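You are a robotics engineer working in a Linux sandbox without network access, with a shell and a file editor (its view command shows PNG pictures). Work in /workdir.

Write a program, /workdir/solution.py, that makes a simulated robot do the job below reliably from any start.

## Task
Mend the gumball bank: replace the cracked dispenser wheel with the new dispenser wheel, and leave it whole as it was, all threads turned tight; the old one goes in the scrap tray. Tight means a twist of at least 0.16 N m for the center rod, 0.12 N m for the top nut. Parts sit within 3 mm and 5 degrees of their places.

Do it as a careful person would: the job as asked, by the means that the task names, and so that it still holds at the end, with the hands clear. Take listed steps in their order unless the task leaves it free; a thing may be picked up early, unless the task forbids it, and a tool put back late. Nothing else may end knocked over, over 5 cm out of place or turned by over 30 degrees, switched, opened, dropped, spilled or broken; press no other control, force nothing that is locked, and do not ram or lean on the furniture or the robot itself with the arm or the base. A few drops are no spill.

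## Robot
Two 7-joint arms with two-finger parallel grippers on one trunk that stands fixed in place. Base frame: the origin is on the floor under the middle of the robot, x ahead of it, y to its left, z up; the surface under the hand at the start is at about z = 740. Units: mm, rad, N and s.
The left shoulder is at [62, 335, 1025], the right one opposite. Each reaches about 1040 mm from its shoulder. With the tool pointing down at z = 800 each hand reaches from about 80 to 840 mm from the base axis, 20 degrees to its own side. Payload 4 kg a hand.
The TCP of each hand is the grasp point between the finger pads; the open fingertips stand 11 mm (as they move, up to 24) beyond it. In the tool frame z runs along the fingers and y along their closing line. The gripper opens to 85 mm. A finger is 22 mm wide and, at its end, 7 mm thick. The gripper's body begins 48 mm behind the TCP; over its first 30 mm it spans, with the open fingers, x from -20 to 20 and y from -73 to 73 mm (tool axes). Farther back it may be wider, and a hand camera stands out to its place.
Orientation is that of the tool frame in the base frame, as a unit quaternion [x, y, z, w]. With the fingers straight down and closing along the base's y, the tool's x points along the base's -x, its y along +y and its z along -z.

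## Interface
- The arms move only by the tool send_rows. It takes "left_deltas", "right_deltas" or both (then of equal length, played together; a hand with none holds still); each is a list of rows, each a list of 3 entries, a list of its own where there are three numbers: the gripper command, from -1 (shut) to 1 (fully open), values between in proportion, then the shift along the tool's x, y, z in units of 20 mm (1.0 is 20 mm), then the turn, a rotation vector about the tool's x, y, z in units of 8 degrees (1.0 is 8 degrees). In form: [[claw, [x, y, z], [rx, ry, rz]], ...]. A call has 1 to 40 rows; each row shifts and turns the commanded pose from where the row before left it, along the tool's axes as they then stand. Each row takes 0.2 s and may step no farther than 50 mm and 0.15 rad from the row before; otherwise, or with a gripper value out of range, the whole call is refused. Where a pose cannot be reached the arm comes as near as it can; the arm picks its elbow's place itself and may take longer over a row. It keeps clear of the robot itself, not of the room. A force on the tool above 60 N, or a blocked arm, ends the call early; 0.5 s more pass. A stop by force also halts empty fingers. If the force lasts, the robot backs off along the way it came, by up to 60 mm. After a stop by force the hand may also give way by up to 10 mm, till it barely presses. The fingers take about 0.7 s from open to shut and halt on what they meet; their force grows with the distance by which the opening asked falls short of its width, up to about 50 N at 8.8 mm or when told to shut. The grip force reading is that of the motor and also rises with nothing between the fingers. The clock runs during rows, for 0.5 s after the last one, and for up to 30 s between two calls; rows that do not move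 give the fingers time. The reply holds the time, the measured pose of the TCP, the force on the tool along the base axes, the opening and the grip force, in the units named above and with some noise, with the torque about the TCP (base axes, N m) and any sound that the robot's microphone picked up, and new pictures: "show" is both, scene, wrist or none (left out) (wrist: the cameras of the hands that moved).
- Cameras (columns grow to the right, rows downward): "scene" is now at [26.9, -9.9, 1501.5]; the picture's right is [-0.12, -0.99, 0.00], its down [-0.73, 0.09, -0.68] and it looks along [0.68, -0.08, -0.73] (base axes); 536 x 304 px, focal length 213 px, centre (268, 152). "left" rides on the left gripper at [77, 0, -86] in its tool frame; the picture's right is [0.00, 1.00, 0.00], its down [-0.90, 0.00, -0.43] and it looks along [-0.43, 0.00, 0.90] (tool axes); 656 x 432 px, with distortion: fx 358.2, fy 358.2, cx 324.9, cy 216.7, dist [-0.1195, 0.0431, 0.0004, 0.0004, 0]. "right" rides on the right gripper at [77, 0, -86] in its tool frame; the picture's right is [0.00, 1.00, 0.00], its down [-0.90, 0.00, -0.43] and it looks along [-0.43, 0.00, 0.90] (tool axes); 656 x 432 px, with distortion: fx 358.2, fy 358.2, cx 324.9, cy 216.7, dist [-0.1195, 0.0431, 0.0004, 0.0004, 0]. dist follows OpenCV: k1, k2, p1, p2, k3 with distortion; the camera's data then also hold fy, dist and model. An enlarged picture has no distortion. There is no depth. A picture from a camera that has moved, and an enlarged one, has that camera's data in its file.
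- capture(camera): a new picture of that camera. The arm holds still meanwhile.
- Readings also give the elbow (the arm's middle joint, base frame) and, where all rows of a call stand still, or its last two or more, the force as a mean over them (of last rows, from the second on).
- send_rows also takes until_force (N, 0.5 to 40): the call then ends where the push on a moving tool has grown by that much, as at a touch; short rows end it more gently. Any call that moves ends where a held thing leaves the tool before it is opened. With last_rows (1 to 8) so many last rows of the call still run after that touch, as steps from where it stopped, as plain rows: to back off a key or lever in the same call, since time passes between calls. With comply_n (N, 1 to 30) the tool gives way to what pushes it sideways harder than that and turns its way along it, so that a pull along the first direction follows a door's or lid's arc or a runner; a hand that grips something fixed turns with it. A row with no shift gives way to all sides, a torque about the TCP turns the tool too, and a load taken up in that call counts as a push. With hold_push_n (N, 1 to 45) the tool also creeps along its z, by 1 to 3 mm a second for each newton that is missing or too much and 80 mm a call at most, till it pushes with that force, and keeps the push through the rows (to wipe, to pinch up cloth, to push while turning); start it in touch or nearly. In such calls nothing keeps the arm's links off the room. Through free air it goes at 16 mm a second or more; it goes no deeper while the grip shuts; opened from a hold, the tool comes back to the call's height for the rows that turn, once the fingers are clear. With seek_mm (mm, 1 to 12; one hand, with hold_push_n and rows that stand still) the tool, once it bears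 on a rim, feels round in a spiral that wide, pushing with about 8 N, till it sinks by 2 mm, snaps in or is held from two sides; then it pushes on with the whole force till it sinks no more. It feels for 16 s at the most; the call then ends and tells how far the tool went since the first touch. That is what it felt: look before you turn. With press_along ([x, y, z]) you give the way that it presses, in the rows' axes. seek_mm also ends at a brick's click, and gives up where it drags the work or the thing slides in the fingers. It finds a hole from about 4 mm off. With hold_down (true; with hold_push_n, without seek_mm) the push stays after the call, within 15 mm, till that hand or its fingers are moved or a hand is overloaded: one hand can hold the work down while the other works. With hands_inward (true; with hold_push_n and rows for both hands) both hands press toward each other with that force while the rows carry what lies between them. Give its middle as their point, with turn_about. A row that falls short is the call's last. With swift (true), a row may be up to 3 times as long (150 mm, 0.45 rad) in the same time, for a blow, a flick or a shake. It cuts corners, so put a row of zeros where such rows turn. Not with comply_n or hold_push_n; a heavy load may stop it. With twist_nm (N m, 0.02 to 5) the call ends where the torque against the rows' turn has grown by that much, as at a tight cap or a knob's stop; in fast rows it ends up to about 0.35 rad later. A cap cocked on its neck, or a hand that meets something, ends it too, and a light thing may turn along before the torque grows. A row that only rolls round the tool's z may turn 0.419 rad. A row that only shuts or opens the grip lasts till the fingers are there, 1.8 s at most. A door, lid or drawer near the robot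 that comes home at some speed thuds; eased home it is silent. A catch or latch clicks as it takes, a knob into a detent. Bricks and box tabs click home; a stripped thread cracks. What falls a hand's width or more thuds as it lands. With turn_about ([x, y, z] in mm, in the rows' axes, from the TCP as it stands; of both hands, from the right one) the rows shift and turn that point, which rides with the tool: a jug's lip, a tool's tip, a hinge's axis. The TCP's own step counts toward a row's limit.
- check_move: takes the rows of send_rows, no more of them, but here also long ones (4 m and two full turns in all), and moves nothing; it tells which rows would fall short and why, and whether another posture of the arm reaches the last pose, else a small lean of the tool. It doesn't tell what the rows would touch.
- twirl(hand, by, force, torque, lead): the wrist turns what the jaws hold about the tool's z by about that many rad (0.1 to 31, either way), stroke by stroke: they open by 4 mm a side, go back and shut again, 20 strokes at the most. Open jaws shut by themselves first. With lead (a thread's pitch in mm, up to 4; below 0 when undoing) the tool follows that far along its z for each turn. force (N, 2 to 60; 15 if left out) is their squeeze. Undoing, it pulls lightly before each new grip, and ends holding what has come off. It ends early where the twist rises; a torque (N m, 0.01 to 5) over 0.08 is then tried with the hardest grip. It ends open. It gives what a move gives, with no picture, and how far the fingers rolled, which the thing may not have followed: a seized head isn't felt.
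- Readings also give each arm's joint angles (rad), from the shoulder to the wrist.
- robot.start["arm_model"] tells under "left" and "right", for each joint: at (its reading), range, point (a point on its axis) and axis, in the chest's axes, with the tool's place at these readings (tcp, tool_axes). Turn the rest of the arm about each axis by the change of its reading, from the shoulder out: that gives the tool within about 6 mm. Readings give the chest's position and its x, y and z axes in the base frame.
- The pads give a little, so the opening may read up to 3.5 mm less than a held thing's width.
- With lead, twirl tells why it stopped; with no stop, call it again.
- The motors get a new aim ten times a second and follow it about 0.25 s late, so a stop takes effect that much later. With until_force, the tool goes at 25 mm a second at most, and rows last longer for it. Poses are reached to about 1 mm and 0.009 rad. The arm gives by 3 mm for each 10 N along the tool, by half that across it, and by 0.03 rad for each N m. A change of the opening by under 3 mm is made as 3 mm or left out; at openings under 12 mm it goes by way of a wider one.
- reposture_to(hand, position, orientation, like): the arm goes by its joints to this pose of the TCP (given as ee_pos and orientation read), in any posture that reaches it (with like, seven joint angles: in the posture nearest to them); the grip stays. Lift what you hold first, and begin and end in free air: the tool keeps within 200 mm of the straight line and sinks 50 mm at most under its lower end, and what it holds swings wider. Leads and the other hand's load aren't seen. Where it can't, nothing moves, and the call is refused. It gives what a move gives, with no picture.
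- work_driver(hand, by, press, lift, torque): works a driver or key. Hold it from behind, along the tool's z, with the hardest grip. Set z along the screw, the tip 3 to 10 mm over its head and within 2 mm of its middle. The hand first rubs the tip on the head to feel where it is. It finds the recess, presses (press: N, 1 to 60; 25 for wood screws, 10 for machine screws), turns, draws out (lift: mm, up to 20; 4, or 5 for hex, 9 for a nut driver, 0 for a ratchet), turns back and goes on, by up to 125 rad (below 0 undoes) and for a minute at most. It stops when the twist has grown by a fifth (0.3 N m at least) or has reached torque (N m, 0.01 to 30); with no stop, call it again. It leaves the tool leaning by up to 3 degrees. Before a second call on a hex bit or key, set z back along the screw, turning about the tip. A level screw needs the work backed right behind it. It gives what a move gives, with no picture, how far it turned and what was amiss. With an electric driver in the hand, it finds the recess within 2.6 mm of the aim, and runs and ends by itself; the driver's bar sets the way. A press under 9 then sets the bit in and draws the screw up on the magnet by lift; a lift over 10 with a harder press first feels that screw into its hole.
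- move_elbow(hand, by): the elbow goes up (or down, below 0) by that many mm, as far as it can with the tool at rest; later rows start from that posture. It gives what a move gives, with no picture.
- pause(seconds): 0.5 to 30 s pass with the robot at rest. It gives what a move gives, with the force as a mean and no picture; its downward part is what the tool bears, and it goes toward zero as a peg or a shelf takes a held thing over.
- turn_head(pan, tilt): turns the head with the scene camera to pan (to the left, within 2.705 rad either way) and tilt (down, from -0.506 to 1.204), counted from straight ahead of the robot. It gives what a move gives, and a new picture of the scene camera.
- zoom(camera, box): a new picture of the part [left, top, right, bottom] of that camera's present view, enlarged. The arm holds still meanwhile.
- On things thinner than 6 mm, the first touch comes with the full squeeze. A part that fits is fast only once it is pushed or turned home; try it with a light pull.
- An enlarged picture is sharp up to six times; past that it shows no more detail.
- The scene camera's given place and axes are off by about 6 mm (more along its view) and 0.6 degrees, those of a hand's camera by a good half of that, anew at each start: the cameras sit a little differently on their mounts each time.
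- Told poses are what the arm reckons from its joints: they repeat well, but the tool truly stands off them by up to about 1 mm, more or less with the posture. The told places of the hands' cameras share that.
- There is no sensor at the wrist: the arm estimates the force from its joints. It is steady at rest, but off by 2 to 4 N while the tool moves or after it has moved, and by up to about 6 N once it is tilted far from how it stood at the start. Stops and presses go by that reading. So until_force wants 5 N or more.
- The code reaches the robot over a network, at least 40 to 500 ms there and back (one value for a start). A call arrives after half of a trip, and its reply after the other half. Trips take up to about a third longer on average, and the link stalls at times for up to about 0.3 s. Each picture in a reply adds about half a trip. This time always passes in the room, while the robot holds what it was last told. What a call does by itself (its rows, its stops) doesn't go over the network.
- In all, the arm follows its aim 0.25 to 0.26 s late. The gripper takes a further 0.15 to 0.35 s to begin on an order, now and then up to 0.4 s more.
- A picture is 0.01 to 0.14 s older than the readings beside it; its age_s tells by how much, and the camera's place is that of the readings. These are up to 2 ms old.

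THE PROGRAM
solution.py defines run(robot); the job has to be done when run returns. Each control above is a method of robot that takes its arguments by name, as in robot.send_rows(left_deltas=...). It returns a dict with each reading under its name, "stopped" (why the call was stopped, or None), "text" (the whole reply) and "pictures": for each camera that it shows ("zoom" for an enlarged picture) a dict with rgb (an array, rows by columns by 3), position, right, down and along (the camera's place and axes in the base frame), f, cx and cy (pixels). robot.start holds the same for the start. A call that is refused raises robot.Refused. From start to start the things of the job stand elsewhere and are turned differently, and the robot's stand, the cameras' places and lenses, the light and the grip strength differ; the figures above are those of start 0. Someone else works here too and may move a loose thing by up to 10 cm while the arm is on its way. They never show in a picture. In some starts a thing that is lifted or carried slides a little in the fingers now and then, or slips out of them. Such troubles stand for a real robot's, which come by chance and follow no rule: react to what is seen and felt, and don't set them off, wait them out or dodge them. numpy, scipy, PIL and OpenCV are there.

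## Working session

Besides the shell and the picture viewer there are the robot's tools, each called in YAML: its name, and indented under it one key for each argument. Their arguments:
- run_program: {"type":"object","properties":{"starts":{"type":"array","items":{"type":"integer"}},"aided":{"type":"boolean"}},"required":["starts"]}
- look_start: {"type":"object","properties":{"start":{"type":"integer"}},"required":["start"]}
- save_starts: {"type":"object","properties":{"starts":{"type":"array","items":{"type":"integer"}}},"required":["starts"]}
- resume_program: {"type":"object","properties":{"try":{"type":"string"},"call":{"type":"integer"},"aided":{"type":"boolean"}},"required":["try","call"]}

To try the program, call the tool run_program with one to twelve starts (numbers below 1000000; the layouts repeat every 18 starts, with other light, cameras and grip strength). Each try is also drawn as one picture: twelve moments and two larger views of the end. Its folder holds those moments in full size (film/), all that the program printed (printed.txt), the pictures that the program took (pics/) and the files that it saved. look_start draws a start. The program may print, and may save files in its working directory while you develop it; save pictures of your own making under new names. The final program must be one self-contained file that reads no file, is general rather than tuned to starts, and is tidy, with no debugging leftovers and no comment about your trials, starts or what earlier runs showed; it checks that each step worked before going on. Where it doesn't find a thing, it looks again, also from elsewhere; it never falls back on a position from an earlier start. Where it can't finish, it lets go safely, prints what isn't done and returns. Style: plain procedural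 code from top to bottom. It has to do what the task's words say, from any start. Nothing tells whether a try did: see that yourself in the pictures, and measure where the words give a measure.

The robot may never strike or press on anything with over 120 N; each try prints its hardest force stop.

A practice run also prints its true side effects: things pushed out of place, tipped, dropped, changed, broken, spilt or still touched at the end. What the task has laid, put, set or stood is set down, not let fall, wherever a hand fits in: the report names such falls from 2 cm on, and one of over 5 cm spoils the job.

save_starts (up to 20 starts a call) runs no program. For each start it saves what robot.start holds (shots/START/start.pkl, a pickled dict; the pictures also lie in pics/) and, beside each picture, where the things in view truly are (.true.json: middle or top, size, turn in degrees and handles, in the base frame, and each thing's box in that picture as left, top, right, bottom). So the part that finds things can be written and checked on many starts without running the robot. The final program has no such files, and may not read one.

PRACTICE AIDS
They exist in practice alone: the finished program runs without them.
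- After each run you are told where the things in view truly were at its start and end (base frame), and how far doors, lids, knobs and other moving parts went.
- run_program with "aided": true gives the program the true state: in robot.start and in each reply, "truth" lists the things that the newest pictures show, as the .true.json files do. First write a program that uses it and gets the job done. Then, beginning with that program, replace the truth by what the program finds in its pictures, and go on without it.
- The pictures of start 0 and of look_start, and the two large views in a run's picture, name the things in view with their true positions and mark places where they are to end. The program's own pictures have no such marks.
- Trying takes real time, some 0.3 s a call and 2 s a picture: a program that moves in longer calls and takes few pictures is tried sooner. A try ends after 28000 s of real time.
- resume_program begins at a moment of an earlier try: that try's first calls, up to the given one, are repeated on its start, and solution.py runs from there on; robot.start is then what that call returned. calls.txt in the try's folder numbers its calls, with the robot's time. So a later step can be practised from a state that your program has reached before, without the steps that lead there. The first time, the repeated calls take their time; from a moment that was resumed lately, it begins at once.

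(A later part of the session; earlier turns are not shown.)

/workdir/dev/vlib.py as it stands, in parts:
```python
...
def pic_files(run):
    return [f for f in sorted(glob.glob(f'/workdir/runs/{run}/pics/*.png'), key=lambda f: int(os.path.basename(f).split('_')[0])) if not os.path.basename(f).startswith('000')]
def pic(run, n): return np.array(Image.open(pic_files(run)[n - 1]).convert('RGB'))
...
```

run_program:
  starts: [200,201,202,203,204,205,206,207,208,209,210,211]

```text
start 200: the program ran to its end; ended at 1105 s after 433 calls; force stops 0; side effects: none; picture: runs/035_start200/film.png
truly, at the start (base frame, mm): new dispenser wheel middle [657.0, -210.0, 750.0], turned 171.0 degrees; baffle cone middle [625.0, 0.0, 849.0], turned -90.0 degrees; stirrer star middle [625.0, 0.0, 863.0], turned -90.0 degrees; clear globe middle [625.0, 0.0, 884.0], turned -90.0 degrees; neck collar middle [625.0, 0.0, 937.0], turned -90.0 degrees; domed lid middle [625.0, 0.0, 949.0], turned -90.0 degrees; top nut middle [625.0, 0.0, 967.0], turned -90.0 degrees; cracked dispenser wheel middle [625.0, 0.0, 832.0], turned -90.0 degrees; scrap top [800.0, 286.0, 744.0], turned -101.0 degrees
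truly, at the end (base frame, mm): new dispenser wheel middle [625.0, 1.0, 832.0], turned 151.0 degrees; baffle cone middle [626.0, 0.0, 849.0], turned -89.0 degrees; clear globe middle [625.0, 1.0, 884.0], turned -93.0 degrees; neck collar middle [625.0, 1.0, 937.0], turned -90.0 degrees; domed lid middle [626.0, 0.0, 949.0], turned -90.0 degrees; top nut middle [625.0, 0.0, 967.0], turned 27.0 degrees; cracked dispenser wheel middle [800.0, 287.0, 754.0], turned -66.0 degrees; scrap top [800.0, 286.0, 744.0], turned -101.0 degrees
The bank is mended.

start 201: the program ran to its end; ended at 997 s after 425 calls; force stops 0; side effects: none; picture: runs/035_start201/film.png
truly, at the start (base frame, mm): new dispenser wheel middle [480.0, -462.0, 750.0], turned -133.0 degrees; baffle cone middle [575.0, -150.0, 849.0], turned -90.0 degrees; stirrer star middle [575.0, -150.0, 863.0], turned -90.0 degrees; clear globe middle [575.0, -150.0, 884.0], turned -90.0 degrees; neck collar middle [575.0, -150.0, 937.0], turned -90.0 degrees; domed lid middle [575.0, -150.0, 949.0], turned -90.0 degrees; center rod middle [575.0, -150.0, 918.0], turned -90.0 degrees; top nut middle [575.0, -150.0, 967.0], turned -90.0 degrees; cracked dispenser wheel middle [575.0, -150.0, 832.0], turned -90.0 degrees; scrap top [614.0, 245.0, 744.0], turned -125.0 degrees; gumball bank stand middle [574.0, -150.0, 810.0], turned -90.0 degrees; scrap tray middle [614.0, 245.0, 755.0], turned -125.0 degrees
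truly, at the end (base frame, mm): new dispenser wheel middle [575.0, -150.0, 832.0], turned -90.0 degrees; baffle cone middle [575.0, -150.0, 849.0], turned -90.0 degrees; clear globe middle [575.0, -150.0, 884.0], turned -90.0 degrees; neck collar middle [576.0, -150.0, 937.0], turned -90.0 degrees; domed lid middle [575.0, -150.0, 949.0], turned -90.0 degrees; center rod middle [575.0, -150.0, 919.0], turned 102.0 degrees; top nut middle [575.0, -150.0, 967.0], turned 25.0 degrees; cracked dispenser wheel middle [615.0, 245.0, 754.0], turned -119.0 degrees; scrap top [614.0, 245.0, 744.0], turned -125.0 degrees
The bank is mended.

start 202: the program ran to its end; ended at 1216 s after 453 calls; force stops 0; side effects: none; picture: runs/035_start202/film.png
truly, at the start (base frame, mm): new dispenser wheel middle [665.0, -183.0, 750.0], turned 139.0 degrees; baffle cone middle [625.0, 0.0, 849.0], turned -90.0 degrees; stirrer star middle [625.0, 0.0, 863.0], turned -90.0 degrees; clear globe middle [625.0, 0.0, 884.0], turned -90.0 degrees; neck collar middle [625.0, 0.0, 937.0], turned -90.0 degrees; domed lid middle [625.0, 0.0, 949.0], turned -90.0 degrees; center rod middle [625.0, 0.0, 918.0], turned -90.0 degrees; top nut middle [625.0, 0.0, 967.0], turned -90.0 degrees; cracked dispenser wheel middle [625.0, 0.0, 832.0], turned -90.0 degrees; scrap top [624.0, 316.0, 744.0], turned -87.0 degrees; scrap tray middle [624.0, 316.0, 755.0], turned -87.0 degrees
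truly, at the end (base frame, mm): new dispenser wheel middle [625.0, -1.0, 832.0], turned -90.0 degrees; baffle cone middle [625.0, -1.0, 849.0], turned -55.0 degrees; clear globe middle [625.0, 0.0, 884.0], turned -90.0 degrees; neck collar middle [626.0, 0.0, 937.0], turned -82.0 degrees; domed lid middle [626.0, 0.0, 949.0], turned -82.0 degrees; top nut middle [625.0, 0.0, 967.0], turned 20.0 degrees; cracked dispenser wheel middle [625.0, 305.0, 754.0], turned -60.0 degrees; scrap top [624.0, 316.0, 744.0], turned -87.0 degrees
Trouble: the new wheel slipped out of the fingers.
The bank is mended.

start 203: the program ran to its end; ended at 1068 s after 430 calls; force stops 0; side effects: none; picture: runs/035_start203/film.png
truly, at the start (base frame, mm): new dispenser wheel middle [516.0, -416.0, 750.0], turned -59.0 degrees; baffle cone middle [575.0, -100.0, 849.0], turned -90.0 degrees; stirrer star middle [575.0, -100.0, 863.0], turned -90.0 degrees; clear globe middle [575.0, -100.0, 884.0], turned -90.0 degrees; neck collar middle [575.0, -100.0, 937.0], turned -90.0 degrees; domed lid middle [575.0, -100.0, 949.0], turned -90.0 degrees; center rod middle [575.0, -100.0, 918.0], turned -90.0 degrees; top nut middle [575.0, -100.0, 967.0], turned -90.0 degrees; cracked dispenser wheel middle [575.0, -100.0, 832.0], turned -90.0 degrees; scrap top [636.0, 140.0, 744.0], turned -80.0 degrees; gumball bank stand middle [574.0, -100.0, 810.0], turned -90.0 degrees
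truly, at the end (base frame, mm): new dispenser wheel middle [575.0, -100.0, 832.0], turned -91.0 degrees; baffle cone middle [575.0, -101.0, 849.0], turned -150.0 degrees; clear globe middle [575.0, -101.0, 884.0], turned -90.0 degrees; neck collar middle [575.0, -101.0, 937.0], turned -90.0 degrees; domed lid middle [575.0, -101.0, 949.0], turned -90.0 degrees; center rod middle [575.0, -100.0, 919.0], turned 99.0 degrees; top nut middle [575.0, -100.0, 967.0], turned 18.0 degrees; cracked dispenser wheel middle [638.0, 133.0, 754.0], turned -120.0 degrees; scrap top [636.0, 140.0, 744.0], turned -80.0 degrees
The bank is mended.

start 204: the program ran to its end; ended at 1083 s after 430 calls; force stops 0; side effects: none; picture: runs/035_start204/film.png
truly, at the start (base frame, mm): new dispenser wheel middle [600.0, -291.0, 750.0], turned 11.0 degrees; baffle cone middle [625.0, 0.0, 849.0], turned -90.0 degrees; stirrer star middle [625.0, 0.0, 863.0], turned -90.0 degrees; clear globe middle [625.0, 0.0, 884.0], turned -90.0 degrees; neck collar middle [625.0, 0.0, 937.0], turned -90.0 degrees; domed lid middle [625.0, 0.0, 949.0], turned -90.0 degrees; center rod middle [625.0, 0.0, 918.0], turned -90.0 degrees; top nut middle [625.0, 0.0, 967.0], turned -90.0 degrees; cracked dispenser wheel middle [625.0, 0.0, 832.0], turned -90.0 degrees; scrap top [574.0, 251.0, 744.0], turned -114.0 degrees; gumball bank stand middle [624.0, 0.0, 810.0], turned -90.0 degrees; scrap tray middle [574.0, 251.0, 755.0], turned -114.0 degrees
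truly, at the end (base frame, mm): new dispenser wheel middle [625.0, 0.0, 832.0], turned 30.0 degrees; baffle cone middle [625.0, 0.0, 849.0], turned -90.0 degrees; clear globe middle [625.0, 1.0, 884.0], turned -90.0 degrees; neck collar middle [626.0, 1.0, 937.0], turned -100.0 degrees; domed lid middle [625.0, 0.0, 949.0], turned -90.0 degrees; center rod middle [625.0, 0.0, 919.0], turned 96.0 degrees; top nut middle [625.0, 0.0, 967.0], turned 19.0 degrees; cracked dispenser wheel middle [576.0, 251.0, 754.0], turned -120.0 degrees; scrap top [575.0, 251.0, 744.0], turned -114.0 degrees
The bank is mended.

start 205: the program ran to its end; ended at 1027 s after 423 calls; force stops 0; side effects: none; picture: runs/035_start205/film.png
truly, at the start (base frame, mm): new dispenser wheel middle [598.0, -213.0, 750.0], turned 17.0 degrees; baffle cone middle [575.0, -50.0, 849.0], turned -90.0 degrees; stirrer star middle [575.0, -50.0, 863.0], turned -90.0 degrees; clear globe middle [575.0, -50.0, 884.0], turned -90.0 degrees; neck collar middle [575.0, -50.0, 937.0], turned -90.0 degrees; domed lid middle [575.0, -50.0, 949.0], turned -90.0 degrees; center rod middle [575.0, -50.0, 918.0], turned -90.0 degrees; top nut middle [575.0, -50.0, 967.0], turned -90.0 degrees; cracked dispenser wheel middle [575.0, -50.0, 832.0], turned -90.0 degrees; scrap top [715.0, 174.0, 744.0], turned -123.0 degrees; gumball bank stand middle [574.0, -50.0, 810.0], turned -90.0 degrees
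truly, at the end (base frame, mm): new dispenser wheel middle [575.0, -50.0, 832.0], turned 30.0 degrees; baffle cone middle [575.0, -50.0, 849.0], turned -97.0 degrees; clear globe middle [575.0, -51.0, 884.0], turned -91.0 degrees; neck collar middle [575.0, -50.0, 937.0], turned -90.0 degrees; domed lid middle [575.0, -50.0, 949.0], turned -95.0 degrees; center rod middle [575.0, -50.0, 919.0], turned 97.0 degrees; top nut middle [575.0, -50.0, 967.0], turned 38.0 degrees; cracked dispenser wheel middle [709.0, 173.0, 754.0], turned -150.0 degrees; scrap top [715.0, 174.0, 744.0], turned -123.0 degrees
The bank is mended.

start 206: the program ran to its end; ended at 1031 s after 446 calls; force stops 0; side effects: none; picture: runs/035_start206/film.png
truly, at the start (base frame, mm): new dispenser wheel middle [599.0, -301.0, 750.0], turned -136.0 degrees; baffle cone middle [625.0, -50.0, 849.0], turned -90.0 degrees; stirrer star middle [625.0, -50.0, 863.0], turned -90.0 degrees; clear globe middle [625.0, -50.0, 884.0], turned -90.0 degrees; neck collar middle [625.0, -50.0, 937.0], turned -90.0 degrees; domed lid middle [625.0, -50.0, 949.0], turned -90.0 degrees; center rod middle [625.0, -50.0, 918.0], turned -90.0 degrees; top nut middle [625.0, -50.0, 967.0], turned -90.0 degrees; cracked dispenser wheel middle [625.0, -50.0, 832.0], turned -90.0 degrees; scrap top [715.0, 289.0, 744.0], turned -58.0 degrees
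truly, at the end (base frame, mm): new dispenser wheel middle [626.0, -50.0, 832.0], turned -90.0 degrees; baffle cone middle [626.0, -50.0, 849.0], turned -92.0 degrees; clear globe middle [625.0, -49.0, 884.0], turned -94.0 degrees; neck collar middle [625.0, -49.0, 937.0], turned -91.0 degrees; domed lid middle [626.0, -49.0, 949.0], turned -90.0 degrees; center rod middle [625.0, -50.0, 919.0], turned 100.0 degrees; top nut middle [625.0, -50.0, 967.0], turned 26.0 degrees; cracked dispenser wheel middle [716.0, 291.0, 754.0], turned -153.0 degrees; scrap top [715.0, 289.0, 744.0], turned -58.0 degrees
Trouble: the clear globe slipped out of the fingers.
The bank is mended.

start 207: the program ran to its end; ended at 1093 s after 424 calls; force stops 0; side effects: none; picture: runs/035_start207/film.png
truly, at the start (base frame, mm): new dispenser wheel middle [461.0, -314.0, 750.0], turned 147.0 degrees; baffle cone middle [625.0, -100.0, 849.0], turned -90.0 degrees; stirrer star middle [625.0, -100.0, 863.0], turned -90.0 degrees; clear globe middle [625.0, -100.0, 884.0], turned -90.0 degrees; neck collar middle [625.0, -100.0, 937.0], turned -90.0 degrees; domed lid middle [625.0, -100.0, 949.0], turned -90.0 degrees; center rod middle [625.0, -100.0, 918.0], turned -90.0 degrees; top nut middle [625.0, -100.0, 967.0], turned -90.0 degrees; cracked dispenser wheel middle [625.0, -100.0, 832.0], turned -90.0 degrees; scrap top [684.0, 301.0, 744.0], turned -75.0 degrees
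truly, at the end (base frame, mm): new dispenser wheel middle [625.0, -100.0, 832.0], turned 150.0 degrees; baffle cone middle [625.0, -100.0, 849.0], turned -90.0 degrees; clear globe middle [626.0, -100.0, 884.0], turned -90.0 degrees; neck collar middle [626.0, -99.0, 937.0], turned -90.0 degrees; domed lid middle [626.0, -100.0, 949.0], turned -90.0 degrees; center rod middle [625.0, -100.0, 919.0], turned 97.0 degrees; top nut middle [625.0, -100.0, 967.0], turned -61.0 degrees; cracked dispenser wheel middle [684.0, 301.0, 754.0], turned -60.0 degrees; scrap top [684.0, 301.0, 744.0], turned -75.0 degrees
The bank is mended.

start 208: the program ran to its end; ended at 1028 s after 423 calls; force stops 0; side effects: none; picture: runs/035_start208/film.png
truly, at the start (base frame, mm): new dispenser wheel middle [539.0, -210.0, 750.0], turned -24.0 degrees; baffle cone middle [575.0, 50.0, 849.0], turned -90.0 degrees; stirrer star middle [575.0, 50.0, 863.0], turned -90.0 degrees; clear globe middle [575.0, 50.0, 884.0], turned -90.0 degrees; neck collar middle [575.0, 50.0, 937.0], turned -90.0 degrees; domed lid middle [575.0, 50.0, 949.0], turned -90.0 degrees; center rod middle [575.0, 50.0, 918.0], turned -90.0 degrees; top nut middle [575.0, 50.0, 967.0], turned -90.0 degrees; cracked dispenser wheel middle [575.0, 50.0, 832.0], turned -90.0 degrees; scrap top [745.0, 306.0, 744.0], turned -123.0 degrees; gumball bank stand middle [575.0, 50.0, 810.0], turned -90.0 degrees; gumball bank leaflet middle [780.0, -228.0, 873.0], turned -95.0 degrees
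truly, at the end (base frame, mm): new dispenser wheel middle [576.0, 50.0, 832.0], turned -90.0 degrees; baffle cone middle [576.0, 50.0, 849.0], turned -90.0 degrees; clear globe middle [575.0, 51.0, 884.0], turned -90.0 degrees; neck collar middle [575.0, 50.0, 937.0], turned -90.0 degrees; domed lid middle [575.0, 50.0, 949.0], turned -91.0 degrees; center rod middle [575.0, 50.0, 919.0], turned 97.0 degrees; top nut middle [575.0, 50.0, 967.0], turned 27.0 degrees; cracked dispenser wheel middle [746.0, 306.0, 754.0], turned -60.0 degrees; scrap top [745.0, 306.0, 744.0], turned -123.0 degrees
The bank is mended.

start 209: the program ran to its end; ended at 1105 s after 439 calls; force stops 0; side effects: none; picture: runs/035_start209/film.png
truly, at the start (base frame, mm): new dispenser wheel middle [575.0, -306.0, 750.0], turned 138.0 degrees; baffle cone middle [625.0, -150.0, 849.0], turned -90.0 degrees; stirrer star middle [625.0, -150.0, 863.0], turned -90.0 degrees; clear globe middle [625.0, -150.0, 884.0], turned -90.0 degrees; neck collar middle [625.0, -150.0, 937.0], turned -90.0 degrees; domed lid middle [625.0, -150.0, 949.0], turned -90.0 degrees; center rod middle [625.0, -150.0, 918.0], turned -90.0 degrees; top nut middle [625.0, -150.0, 967.0], turned -90.0 degrees; cracked dispenser wheel middle [625.0, -150.0, 832.0], turned -90.0 degrees; scrap top [575.0, 116.0, 744.0], turned -89.0 degrees; scrap tray middle [575.0, 116.0, 755.0], turned -89.0 degrees; gumball bank stand middle [624.0, -150.0, 810.0], turned -90.0 degrees
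truly, at the end (base frame, mm): new dispenser wheel middle [625.0, -150.0, 832.0], turned -90.0 degrees; baffle cone middle [625.0, -151.0, 849.0], turned -89.0 degrees; clear globe middle [625.0, -151.0, 884.0], turned -89.0 degrees; neck collar middle [626.0, -150.0, 937.0], turned -90.0 degrees; domed lid middle [626.0, -151.0, 949.0], turned -89.0 degrees; center rod middle [625.0, -150.0, 919.0], turned 99.0 degrees; top nut middle [625.0, -150.0, 967.0], turned 82.0 degrees; cracked dispenser wheel middle [577.0, 104.0, 754.0], turned -119.0 degrees; scrap top [575.0, 116.0, 744.0], turned -89.0 degrees
Trouble: the clear globe slipped out of the fingers.
The bank is mended.

start 210: the program ran to its end; ended at 1158 s after 444 calls; force stops 0; side effects: none; picture: runs/035_start210/film.png
truly, at the start (base frame, mm): new dispenser wheel middle [490.0, -190.0, 750.0], turned 87.0 degrees; baffle cone middle [575.0, -50.0, 849.0], turned -90.0 degrees; stirrer star middle [575.0, -50.0, 863.0], turned -90.0 degrees; clear globe middle [575.0, -50.0, 884.0], turned -90.0 degrees; neck collar middle [575.0, -50.0, 937.0], turned -90.0 degrees; domed lid middle [575.0, -50.0, 949.0], turned -90.0 degrees; center rod middle [575.0, -50.0, 918.0], turned -90.0 degrees; top nut middle [575.0, -50.0, 967.0], turned -90.0 degrees; cracked dispenser wheel middle [575.0, -50.0, 832.0], turned -90.0 degrees; scrap top [565.0, 189.0, 744.0], turned -102.0 degrees; gumball bank stand middle [574.0, -50.0, 810.0], turned -90.0 degrees
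truly, at the end (base frame, mm): new dispenser wheel middle [575.0, -50.0, 832.0], turned -90.0 degrees; baffle cone middle [575.0, -50.0, 849.0], turned -90.0 degrees; clear globe middle [575.0, -50.0, 884.0], turned -90.0 degrees; neck collar middle [575.0, -49.0, 937.0], turned -150.0 degrees; domed lid middle [575.0, -49.0, 949.0], turned -91.0 degrees; center rod middle [575.0, -50.0, 919.0], turned 96.0 degrees; top nut middle [575.0, -50.0, 967.0], turned 54.0 degrees; cracked dispenser wheel middle [560.0, 194.0, 754.0], turned -157.0 degrees; scrap top [565.0, 189.0, 744.0], turned -102.0 degrees
Trouble: the domed lid slipped out of the fingers.
The bank is mended.

start 211: the program ran to its end; ended at 1043 s after 446 calls; force stops 0; side effects: none; picture: runs/035_start211/film.png
truly, at the start (base frame, mm): new dispenser wheel middle [674.0, -294.0, 750.0], turned -7.0 degrees; baffle cone middle [575.0, -50.0, 849.0], turned -90.0 degrees; stirrer star middle [575.0, -50.0, 863.0], turned -90.0 degrees; clear globe middle [575.0, -50.0, 884.0], turned -90.0 degrees; neck collar middle [575.0, -50.0, 937.0], turned -90.0 degrees; domed lid middle [575.0, -50.0, 949.0], turned -90.0 degrees; center rod middle [575.0, -50.0, 918.0], turned -90.0 degrees; top nut middle [575.0, -50.0, 967.0], turned -90.0 degrees; cracked dispenser wheel middle [575.0, -50.0, 832.0], turned -90.0 degrees; scrap top [704.0, 318.0, 744.0], turned -114.0 degrees; gumball bank stand middle [574.0, -50.0, 810.0], turned -90.0 degrees
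truly, at the end (base frame, mm): new dispenser wheel middle [575.0, -50.0, 832.0], turned -90.0 degrees; baffle cone middle [574.0, -51.0, 849.0], turned -90.0 degrees; clear globe middle [575.0, -51.0, 884.0], turned -90.0 degrees; neck collar middle [575.0, -51.0, 937.0], turned -90.0 degrees; domed lid middle [575.0, -51.0, 949.0], turned -84.0 degrees; top nut middle [575.0, -50.0, 967.0], turned -87.0 degrees; cracked dispenser wheel middle [705.0, 321.0, 754.0], turned -119.0 degrees; scrap top [704.0, 318.0, 744.0], turned -114.0 degrees
Trouble: the top nut slipped out of the fingers.
The bank is mended.
```

```bash
cd /workdir; ls runs/035_start200 runs/035_start200/film; for d in runs/035_start2*; do echo "$d: $(cat $d/printed.txt | tr '\n' '|')"; done; tail -5 runs/035_start200/calls.txt; ls runs/035_start200/pics | tail -8; cat src/*.py | cmp - solution.py && echo same
```

```text
runs/035_start200:
calls.txt
film
film.png
pics
printed.txt
solution.py

runs/035_start200/film:
00_0s.png
01_42s.png
02_81s.png
03_121s.png
04_178s.png
05_252s.png
06_321s.png
07_446s.png
08_630s.png
09_811s.png
10_948s.png
11_1105s.png
runs/035_start200: The bank is mended.|
runs/035_start201: The bank is mended.|
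runs/035_start202: Trouble: the new wheel slipped out of the fingers.|The bank is mended.|
runs/035_start203: The bank is mended.|
runs/035_start204: The bank is mended.|
runs/035_start205: The bank is mended.|
runs/035_start206: Trouble: the clear globe slipped out of the fingers.|The bank is mended.|
runs/035_start207: The bank is mended.|
runs/035_start208: The bank is mended.|
runs/035_start209: Trouble: the clear globe slipped out of the fingers.|The bank is mended.|
runs/035_start210: Trouble: the domed lid slipped out of the fingers.|The bank is mended.|
runs/035_start211: Trouble: the top nut slipped out of the fingers.|The bank is mended.|
429 1094.3 s send_rows
430 1096.2 s send_rows
431 1096.5 s zoom
432 1097.8 s send_rows
433 1104.7 s send_rows
444_zoom.json
444_zoom.png
449_zoom.json
449_zoom.png
451_zoom.json
451_zoom.png
485_zoom.json
485_zoom.png
same
```

View /workdir/runs/035_start206/film.png

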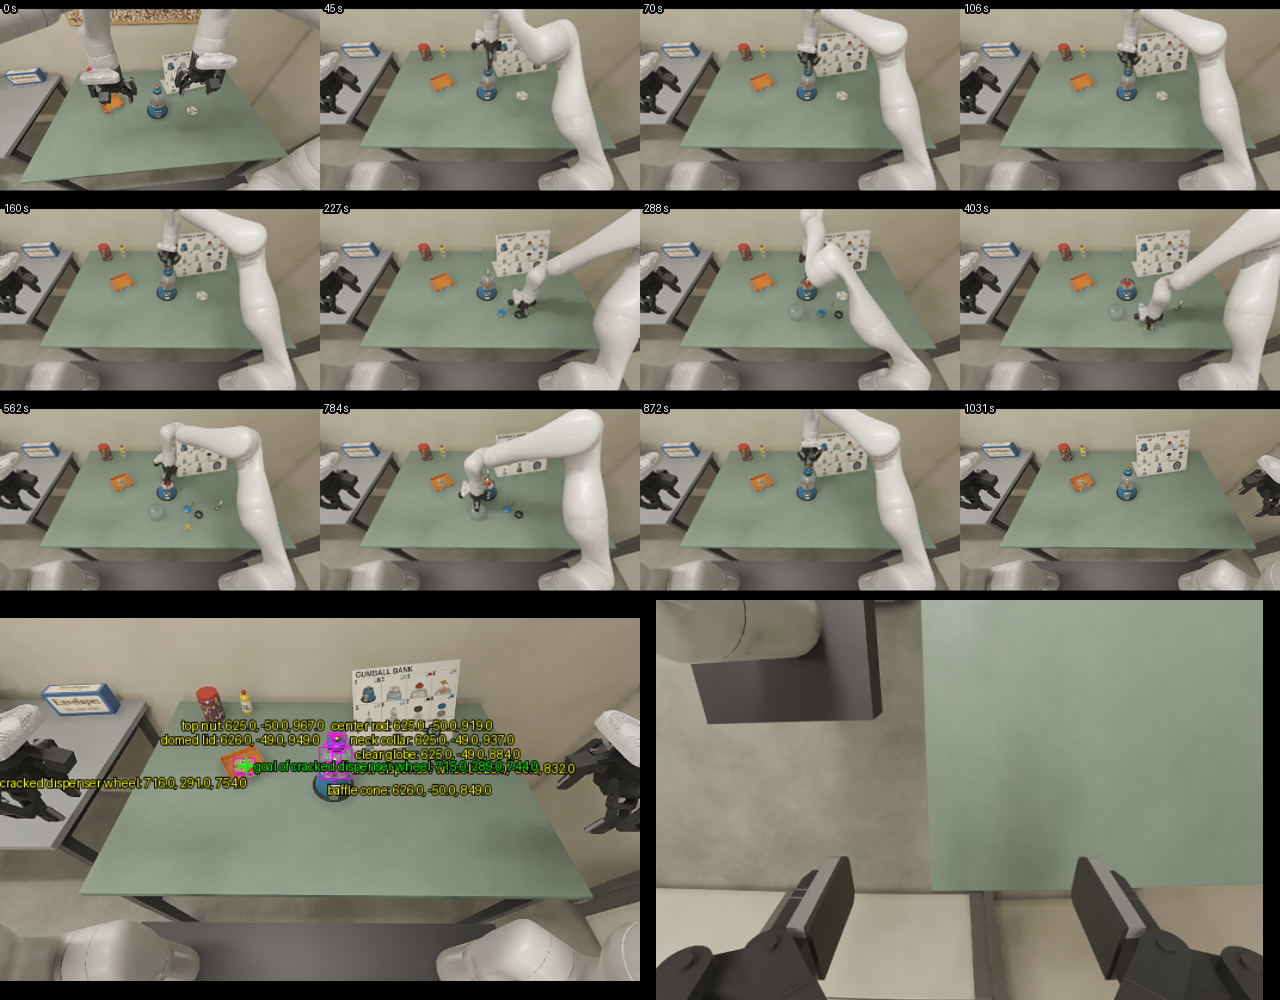

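```bash
cd /workdir; python3 - <<'E'
import glob,cv2,numpy as np
rows=[]
for d in sorted(glob.glob('runs/035_start2*')):
    ps=sorted(glob.glob(d+'/pics/*.png'))
    print(d,len(ps),[p.split('/')[-1] for p in ps[-6:]])
    im=cv2.imread(ps[-1]); 
    h,w=im.shape[:2]
    s=min(400/w,330/h); im=cv2.resize(im,None,fx=s,fy=s,interpolation=cv2.INTER_AREA)
    t=np.zeros((330,400,3),np.uint8); t[:im.shape[0],:im.shape[1]]=im
    cv2.putText(t,d[-3:],(5,20),0,0.7,(0,255,255),2); rows.append(t)
g=np.vstack([np.hstack(rows[i:i+4]) for i in range(0,12,4)])
cv2.imwrite('dev/end035.png',g)
E
grep -n "^def " solution.py | tail -30; sed -n '/^def run/,$p' solution.py
```

```text
runs/035_start200 101 ['440_zoom.png', '441_zoom.png', '444_zoom.png', '449_zoom.png', '451_zoom.png', '485_zoom.png']
runs/035_start201 96 ['432_zoom.png', '433_zoom.png', '436_zoom.png', '441_zoom.png', '443_zoom.png', '477_zoom.png']
runs/035_start202 107 ['462_zoom.png', '463_zoom.png', '466_zoom.png', '471_zoom.png', '473_zoom.png', '506_zoom.png']
runs/035_start203 99 ['437_zoom.png', '438_zoom.png', '441_zoom.png', '446_zoom.png', '448_zoom.png', '482_zoom.png']
runs/035_start204 99 ['436_zoom.png', '437_zoom.png', '440_zoom.png', '445_zoom.png', '447_zoom.png', '481_zoom.png']
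runs/035_start205 95 ['430_zoom.png', '431_zoom.png', '434_zoom.png', '439_zoom.png', '441_zoom.png', '475_zoom.png']
runs/035_start206 105 ['451_zoom.png', '452_zoom.png', '455_zoom.png', '460_zoom.png', '463_zoom.png', '496_zoom.png']
runs/035_start207 95 ['431_zoom.png', '432_zoom.png', '435_zoom.png', '440_zoom.png', '442_zoom.png', '476_zoom.png']
runs/035_start208 95 ['430_zoom.png', '431_zoom.png', '434_zoom.png', '439_zoom.png', '441_zoom.png', '475_zoom.png']
runs/035_start209 100 ['448_zoom.png', '449_zoom.png', '452_zoom.png', '457_zoom.png', '459_zoom.png', '493_zoom.png']
runs/035_start210 104 ['453_zoom.png', '454_zoom.png', '457_zoom.png', '462_zoom.png', '464_zoom.png', '497_zoom.png']
runs/035_start211 101 ['454_zoom.png', '455_zoom.png', '458_zoom.png', '463_zoom.png', '465_zoom.png', '498_zoom.png']
1252:def carrying_upright(hand, xy, z, yaw):
1258:def foot_height(hand):
1262:def held_straight(hand):
1268:def pick_up(hand, name):
1297:def free_spots(hand, name, both_hands=False, avoid=()):
1313:def lower_onto(hand, xy, z, yaw):
1324:def leave(hand):
1333:def park(hand):
1349:def laying_pose(hand, leaning):
1372:def lay_down(hand, turning):
1395:def regrip(hand, name, way):
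1404:def stroke(hand, name, way):
1412:def comes_up(hand):
1422:def unscrew(hand, name):
1432:def start_thread(hand):
1445:def tighten(hand, name):
1471:def withdraw(hand):
1479:def lift_off(hand, name):
1499:def put_on(hand):
1528:def take_off(hand, name):
1533:def fit_in(hand, name):
1542:def check_seated(hand, name):
1549:def scrap_old_wheel(worker):
1584:def next_step():
1605:def find_lost(hand):
1620:def recover(hand):
1638:def stand_back(hand):
1649:def left_to_do():
1656:def set_up(robot):
1671:def run(robot):
def run(robot):
    set_up(robot)
    for _ in range(ATTEMPTS):
        try:
            if state.busy:
                recover(state.busy)
            while next_step():
                pass
            break
        except (Trouble, robot.Refused) as trouble:
            print(f'Trouble: {trouble}.')
    for hand in SIDE:
        try:
            stand_back(hand)
        except (Trouble, robot.Refused) as trouble:
            print(f'Trouble: {trouble}.')
    print('Not done: ' + '; '.join(left_to_do()) + '.' if left_to_do() else 'The bank is mended.')
```

View /workdir/dev/end035.png

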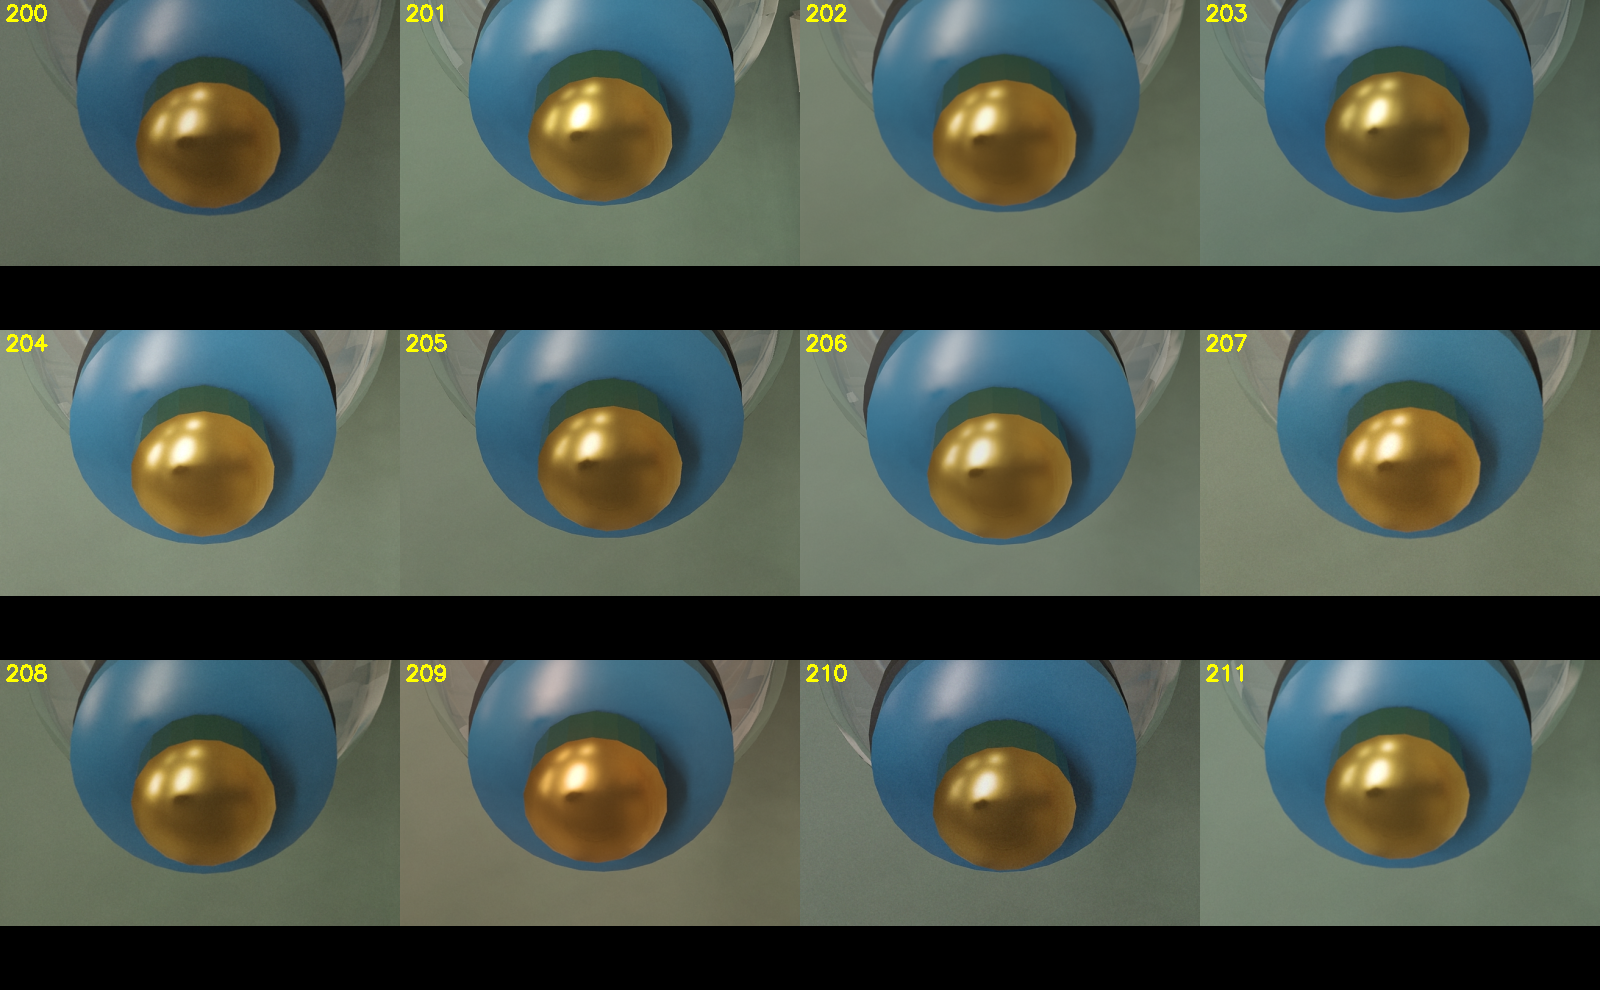

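```bash
cd /workdir; python3 - <<'E'
import glob,cv2,numpy as np,json
tiles=[]
for d in sorted(glob.glob('runs/035_start2*')):
    ps=sorted(glob.glob(d+'/pics/*.png'))
    # newest picture that holds much red (cone) and yellow (star)
    pick=None
    for p in ps[::-1]:
        im=cv2.imread(p); hsv=cv2.cvtColor(im,cv2.COLOR_BGR2HSV)
        red=(((hsv[...,0]<7)|(hsv[...,0]>172))&(hsv[...,1]>130)&(hsv[...,2]>60)).mean()
        yel=((hsv[...,0]>17)&(hsv[...,0]<33)&(hsv[...,1]>150)&(hsv[...,2]>90)).mean()
        if red>0.008 and yel>0.004: pick=p;break
    print(d,pick,len(ps)-ps.index(pick))
    h,w=im.shape[:2]
    s=min(400/w,270/h); im=cv2.resize(im,None,fx=s,fy=s,interpolation=cv2.INTER_AREA)
    t=np.zeros((270,400,3),np.uint8); t[:im.shape[0],:im.shape[1]]=im
    cv2.putText(t,d[-3:]+' '+pick.split('/')[-1],(5,20),0,0.6,(0,255,255),2); tiles.append(t)
cv2.imwrite('dev/star035.png',np.vstack([np.hstack(tiles[i:i+4]) for i in range(0,12,4)]))
E
sed -n '1445,1470p;1499,1548p' solution.py
```

```text
runs/035_start200 runs/035_start200/pics/383_zoom.png 25
runs/035_start201 runs/035_start201/pics/382_zoom.png 20
runs/035_start202 runs/035_start202/pics/412_zoom.png 20
runs/035_start203 runs/035_start203/pics/388_zoom.png 20
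runs/035_start204 runs/035_start204/pics/379_zoom.png 24
runs/035_start205 runs/035_start205/pics/381_zoom.png 20
runs/035_start206 runs/035_start206/pics/380_zoom.png 29
runs/035_start207 runs/035_start207/pics/381_zoom.png 20
runs/035_start208 runs/035_start208/pics/380_zoom.png 20
runs/035_start209 runs/035_start209/pics/398_zoom.png 20
runs/035_start210 runs/035_start210/pics/381_zoom.png 29
runs/035_start211 runs/035_start211/pics/405_zoom.png 20
def tighten(hand, name):
    """Runs a started thread down and turns it tight."""
    part = PARTS[name]
    while state.undone[name] > 2.2:
        stroke(hand, name, 1)
    regrip(hand, name, 0)
    state.arms[hand].load = None
    for _ in range(5):
        stopped = note(state.robot.twirl(hand=hand, by=31, force=30, torque=TWIST[name], lead=PITCH))['stopped']
        forget_aim(hand)
        state.arms[hand].opening = grip_width(hand)
        tight = 'rose to the torque' in (stopped or '')
        if tight:
            break
    set_opening(hand, part.width + 20)
    withdraw(hand)
    rise = touch_top(hand, part.seat + part.height)
    if not tight or abs(rise) > 1.5:
        state.undone[name] = float(np.clip(rise, 0, THREAD))
        raise Trouble(f'the {part.label} did not turn tight on its seat')
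    del state.undone[name]
    measure_axis(hand)


# ---------------------------------------------------------------- the job

def put_on(hand):
    """Lowers the held part over the post or the rod onto its seat, turned as it was, or onto its thread's start."""
    load = state.arms[hand].load
    name, part = load.name, PARTS[load.name]
    yaw = SIDE[hand] * 2.6 + 2.65 if name in TWIST else SIDE[hand] * np.pi / 2
    seat, slack = seat_pose(name)[0][2], 3.5 if name == 'globe' else 2.5

    def over_axis(z):
        turn = state.yaws[part.shape] - yaw_of(compose(pointing_down(STILL, 0), load.pose))
        turns = [] if name in TWIST else by_comfort(hand, turn + np.arange(0, 6, part.period or 6))
        return within_reach(hand, carrying_upright(hand, state.bank, z, (turns + [yaw])[0]))

    see_load(hand)
    for _ in range(2):
        travel(hand, over_axis(stack_top() + 14))
        see_load(hand)
        move(hand, over_axis(stack_top() + 4), step=8)
        feel_to(hand, *[over_axis(z) for z in np.linspace(stack_top() + 4, seat - 8, 8)[1:]], step=4)
        if foot_height(hand) > seat + (1.0 if name == 'nut' else slack):
            send(hand, [row(hand)] * 3, free=False, hold_push_n=8, seek_mm=4)
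        if abs(foot_height(hand) - seat) < slack and (name not in TWIST or start_thread(hand)):
            state.stack.append(name)
            return
        withdraw(hand)
    park(hand)
    hover_over_bank(hand, SIDE[hand] * np.pi / 2)
    raise Trouble(f'the {part.label} did not go onto its seat')


def take_off(hand, name):
    lift_off(hand, name)
    park(hand)


def fit_in(hand, name):
    pick_up(hand, name)
    put_on(hand)
    if name not in TWIST:
        let_go(hand)
        withdraw(hand)
        check_seated(hand, name)


def check_seated(hand, name):
    if not see_on_bank(hand, name):
        lose(name, state.bank)
        raise Trouble(f'the {PARTS[name].label} was not seen on its seat')
    measure_axis(hand)
```

View /workdir/dev/star035.png

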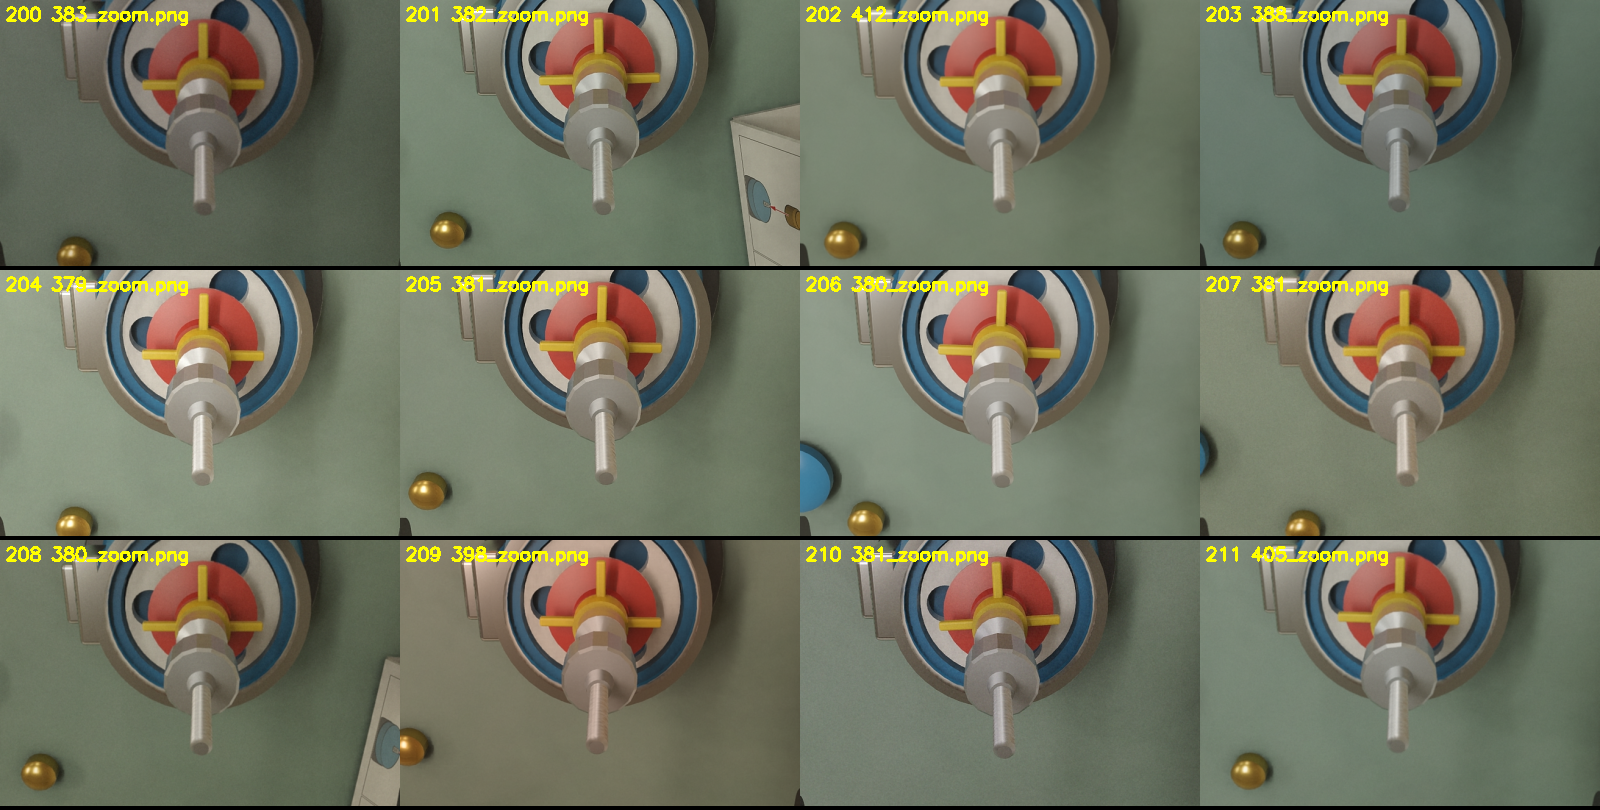

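```bash
cd /workdir; sed -n 1,125p solution.py; grep -n "period\|yaws" solution.py
```

```text
"""Mends the gumball bank: takes it apart, swaps the dispenser wheel and builds it up again.

Units are mm, rad and N. A pose is a pair (position, 3 x 3 rotation) in the base frame.
A part's own frame has its origin in the middle of its foot and z up its axis.
"""
from contextlib import suppress
from functools import lru_cache
from itertools import product
from types import SimpleNamespace

import cv2
import numpy as np
from scipy import ndimage
from scipy.optimize import least_squares
from scipy.spatial.transform import Rotation

# Half sections (radius, height), anticlockwise. A third entry marks a corner that shows no crease.
SECTION = {
    'stand': [(0, 0), (74, 0), (74, 8), (62.5, 9.5), (52, 92), (52.4, 92, 0), (52.4, 99), (47, 99), (47, 92, 0),
              (40, 92), (40, 82, 0), (5, 82, 0), (5, 128, 0), (3, 129, 0), (3, 138.7, 0), (2, 140), (0, 140)],
    'wheel': [(5.5, 0), (38.5, 0), (38.5, 8), (13, 8), (13, 20), (5.5, 20)],
    'cone': [(5.6, 0), (25.9, 0), (25.9, 2), (13, 5), (13, 15), (5.5, 15)],
    'star': [(5.6, 0), (12, 0), (12, 11.5), (5.5, 11.5)],
    'rod': [(0, 0), (10.5, 0), (10.5, 12.8), (5, 17), (5, 39), (12.9, 39), (12.9, 54), (11.9, 55), (5, 55),
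            (4, 61.7), (3, 62, 0), (3, 96.3, 0), (2, 97.5), (0, 97.5)],
    'globe': [(0, 0), (44.3, 0), (45, 6, 0), (50, 22, 0), (52.4, 41, 0), (48.6, 60, 0), (38, 75.5, 0),
              (24.5, 86.3), (24.5, 102), (22, 102), (22, 87, 0), (0, 87, 0)],
    'collar': [(16.4, 0), (19.5, 0), (20.7, 1.5), (20.7, 6), (27.45, 6), (27.45, 16), (16.4, 16)],
    'lid': [(3.7, 0), (14, 0), (15.5, 1.5), (15.5, 6), (26.45, 6), (26.45, 15), (19, 18.7, 0), (8, 20, 0), (3.7, 20)],
    'nut': [(0, 8), (4, 8, 0), (4, 0), (12.85, 0), (12.9, 12), (10.8, 15, 0), (5, 16.7, 0), (0, 17, 0)],
}
WHEEL_HOLES = SimpleNamespace(ring=26.0, radius=9.35, top=8.0)
STAR_ARMS = SimpleNamespace(root=12.0, end=27.0, half=2.2, height=2.4)
TRAY = SimpleNamespace(size=142.0, radius=96.0, floor=4.0, height=30.0)
MAP = SimpleNamespace(corner=(0.0, -900.0), step=5.0, shape=(230, 360))


def describe(label, shape, seat, grip, side_grip, colour, period=None):
    """Seat: its foot's height in the bank. Colour: its tint against the table's.

    Grip: the width and the fingertips' height over the foot when it stands upright.
    Side grip: the width and the height along its axis at which it is taken when it lies tipped.
    Period: the turn after which it looks the same, if it is not round.
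    """
    radius = STAR_ARMS.end if shape == 'star' else max(corner[0] for corner in SECTION[shape])
    height = max(corner[1] for corner in SECTION[shape])
    return SimpleNamespace(label=label, shape=shape, seat=seat, colour=colour, period=period,
                           width=grip[0], tips=grip[1], girth=side_grip[0], waist=side_grip[1],
                           radius=radius, height=height, size=np.hypot(radius, height / 2))


PARTS = {
    'old': describe('cracked wheel', 'wheel', 82, (26, 9.5), (77, 4), (0.17, 0.17, -0.09), 2 * np.pi / 3),
    'new': describe('new wheel', 'wheel', 82, (26, 9.5), (77, 4), (0.45, 0.13, 0.08), 2 * np.pi / 3),
    'cone': describe('baffle cone', 'cone', 102, (26, 6.3), (52, 1), (-0.22, 0.75, 0.0)),
    'star': describe('stirrer star', 'star', 117, (24, 5.2), (54, 1.2), (0.08, 0.21, -0.65), np.pi / 2),
    'rod': describe('center rod', 'rod', 129.5, (26, 38), (26, 47), (0.05, 0.12, 0.03)),
    'globe': describe('clear globe', 'globe', 93, (49.5, 90.5), (49.5, 100), (0.0, 0.03, 0.03)),
    'collar': describe('neck collar', 'collar', 189, (55, 6), (55, 8), (-0.58, 0.13, 0.07)),
    'lid': describe('domed lid', 'lid', 199, (53, 7.5), (53, 8.5), (-0.17, -0.47, 0.32)),
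    'nut': describe('top nut', 'nut', 219, (26, 2.8), (26, 7.5), (-0.35, 0.31, -0.65)),
}
ABOVE_WHEEL = ('cone', 'star', 'rod', 'globe', 'collar', 'lid', 'nut')
TWIST = {'rod': 0.26, 'nut': 0.22}      # N m asked of the wrist, with a margin over what counts as tight
PITCH = 1.0                             # of both threads
THREAD = 6.0                            # a threaded part stands this much over its seat before it bites
POST = 140.0                            # height of the stand's stud over the table
STROKE = 4.5                            # the wrist turns a threaded part this far in one grip
FLAT, TIPPED = 0.09, 0.35               # a part stands flat up to the first tilt and lies tipped from the second
LEAN_BACK, LEAN_OVER = -0.7, 1.22       # how far the fingers may lean at the table: camera below, camera above
NEAREST, FOLDED = 255.0, 330.0          # the least way from shoulder to wrist: for an upright hand, a leaning one
ATTEMPTS = 14                           # so many troubles end the job
SIDE = {'left': 1, 'right': -1}
DOWN = np.diag([-1.0, 1.0, -1.0])       # the tool's axes with the fingers straight down
UP = np.array([0.0, 0.0, 1.0])
STILL = [0, 0, 0]

# What is known of the robot and the room; filled in as the job goes on.
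state = SimpleNamespace()


class Trouble(Exception):
    """A step has not worked."""


# ---------------------------------------------------------------- geometry

def rot(vector):
    return Rotation.from_rotvec(vector).as_matrix()


def rot_z(angle):
    return rot([0, 0, angle])


def rotvec(matrix):
    return Rotation.from_matrix(matrix).as_rotvec()


def norm(vector):
    return float(np.linalg.norm(vector))


def wrap(angle, period=2 * np.pi):
    return (angle + period / 2) % period - period / 2


def compose(a, b):
    return a[0] + a[1] @ b[0], a[1] @ b[1]


def invert(a):
    return -a[1].T @ a[0], a[1].T


def nudged(pose, change):
    """The pose shifted and turned along its own axes."""
    return compose(pose, (np.asarray(change[:3], float), rot(change[3:])))


def upright(xy, z, yaw=0.0):
    return np.array([xy[0], xy[1], z], float), rot_z(yaw)


def yaw_of(pose):
38:def describe(label, shape, seat, grip, side_grip, colour, period=None):
47:    return SimpleNamespace(label=label, shape=shape, seat=seat, colour=colour, period=period,
104:def wrap(angle, period=2 * np.pi):
105:    return (angle + period / 2) % period - period / 2
488:def by_comfort(hand, yaws):
490:    yaws = [yaw for yaw in usable_yaw(hand, np.array(yaws)) if abs(yaw - SIDE[hand] * 2.6) < 2.9]
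491:    return sorted(yaws, key=lambda yaw: abs(yaw - SIDE[hand] * 1.6))
773:    return upright(state.bank, state.table + part.seat + state.undone.get(name, 0), state.yaws.get(part.shape, 0.0))
790:    if part.period:
791:        turns = np.linspace(-0.5, 0.5, 40, endpoint=False) * part.period
796:    return refine(view, group, pose, [*freedom, 0.05 if part.period else 0], others, bool(part.period))
934:    poses = [upright((0, 0), state.table, yaw) for yaw in np.arange(0, part.period or 0.1, np.pi / 8)]
1093:    top, yaws = max(z for *_, z in discs(name, pose)), by_comfort(hand, np.arange(12) * np.pi / 6)
1095:        target = roomiest(hand, [pointing_down([*centre[:2], top + height], yaw) for yaw in yaws], things)
1197:        yaws = by_comfort(hand, arms + np.pi / 4 * (tilt < TIPPED))
1199:        yaws = np.arctan2(pose[1][1, 2], pose[1][0, 2]) + np.array([np.pi, 0])
1201:        yaws = by_comfort(hand, np.arange(12) * np.pi / 6)
1202:    turning = yaws if tilt > np.pi - FLAT else yaws[:1] if lying else []
1209:                  for yaw in yaws for lean in leans for cant in cants]
1338:        yaws = by_comfort(hand, SIDE[hand] * np.arange(1, 10) * np.pi / 6)
1339:        target = roomiest(hand, [carrying_upright(hand, spot, state.table, yaw) for yaw in yaws], obstacles())
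1487:    state.yaws.setdefault(part.shape, yaw_of(seen))
1507:        turn = state.yaws[part.shape] - yaw_of(compose(pointing_down(STILL, 0), load.pose))
1508:        turns = [] if name in TWIST else by_comfort(hand, turn + np.arange(0, 6, part.period or 6))
1659:                          tray=None, places={}, yaws={}, clutter=[], stack=['old', *ABOVE_WHEEL], undone={},
```

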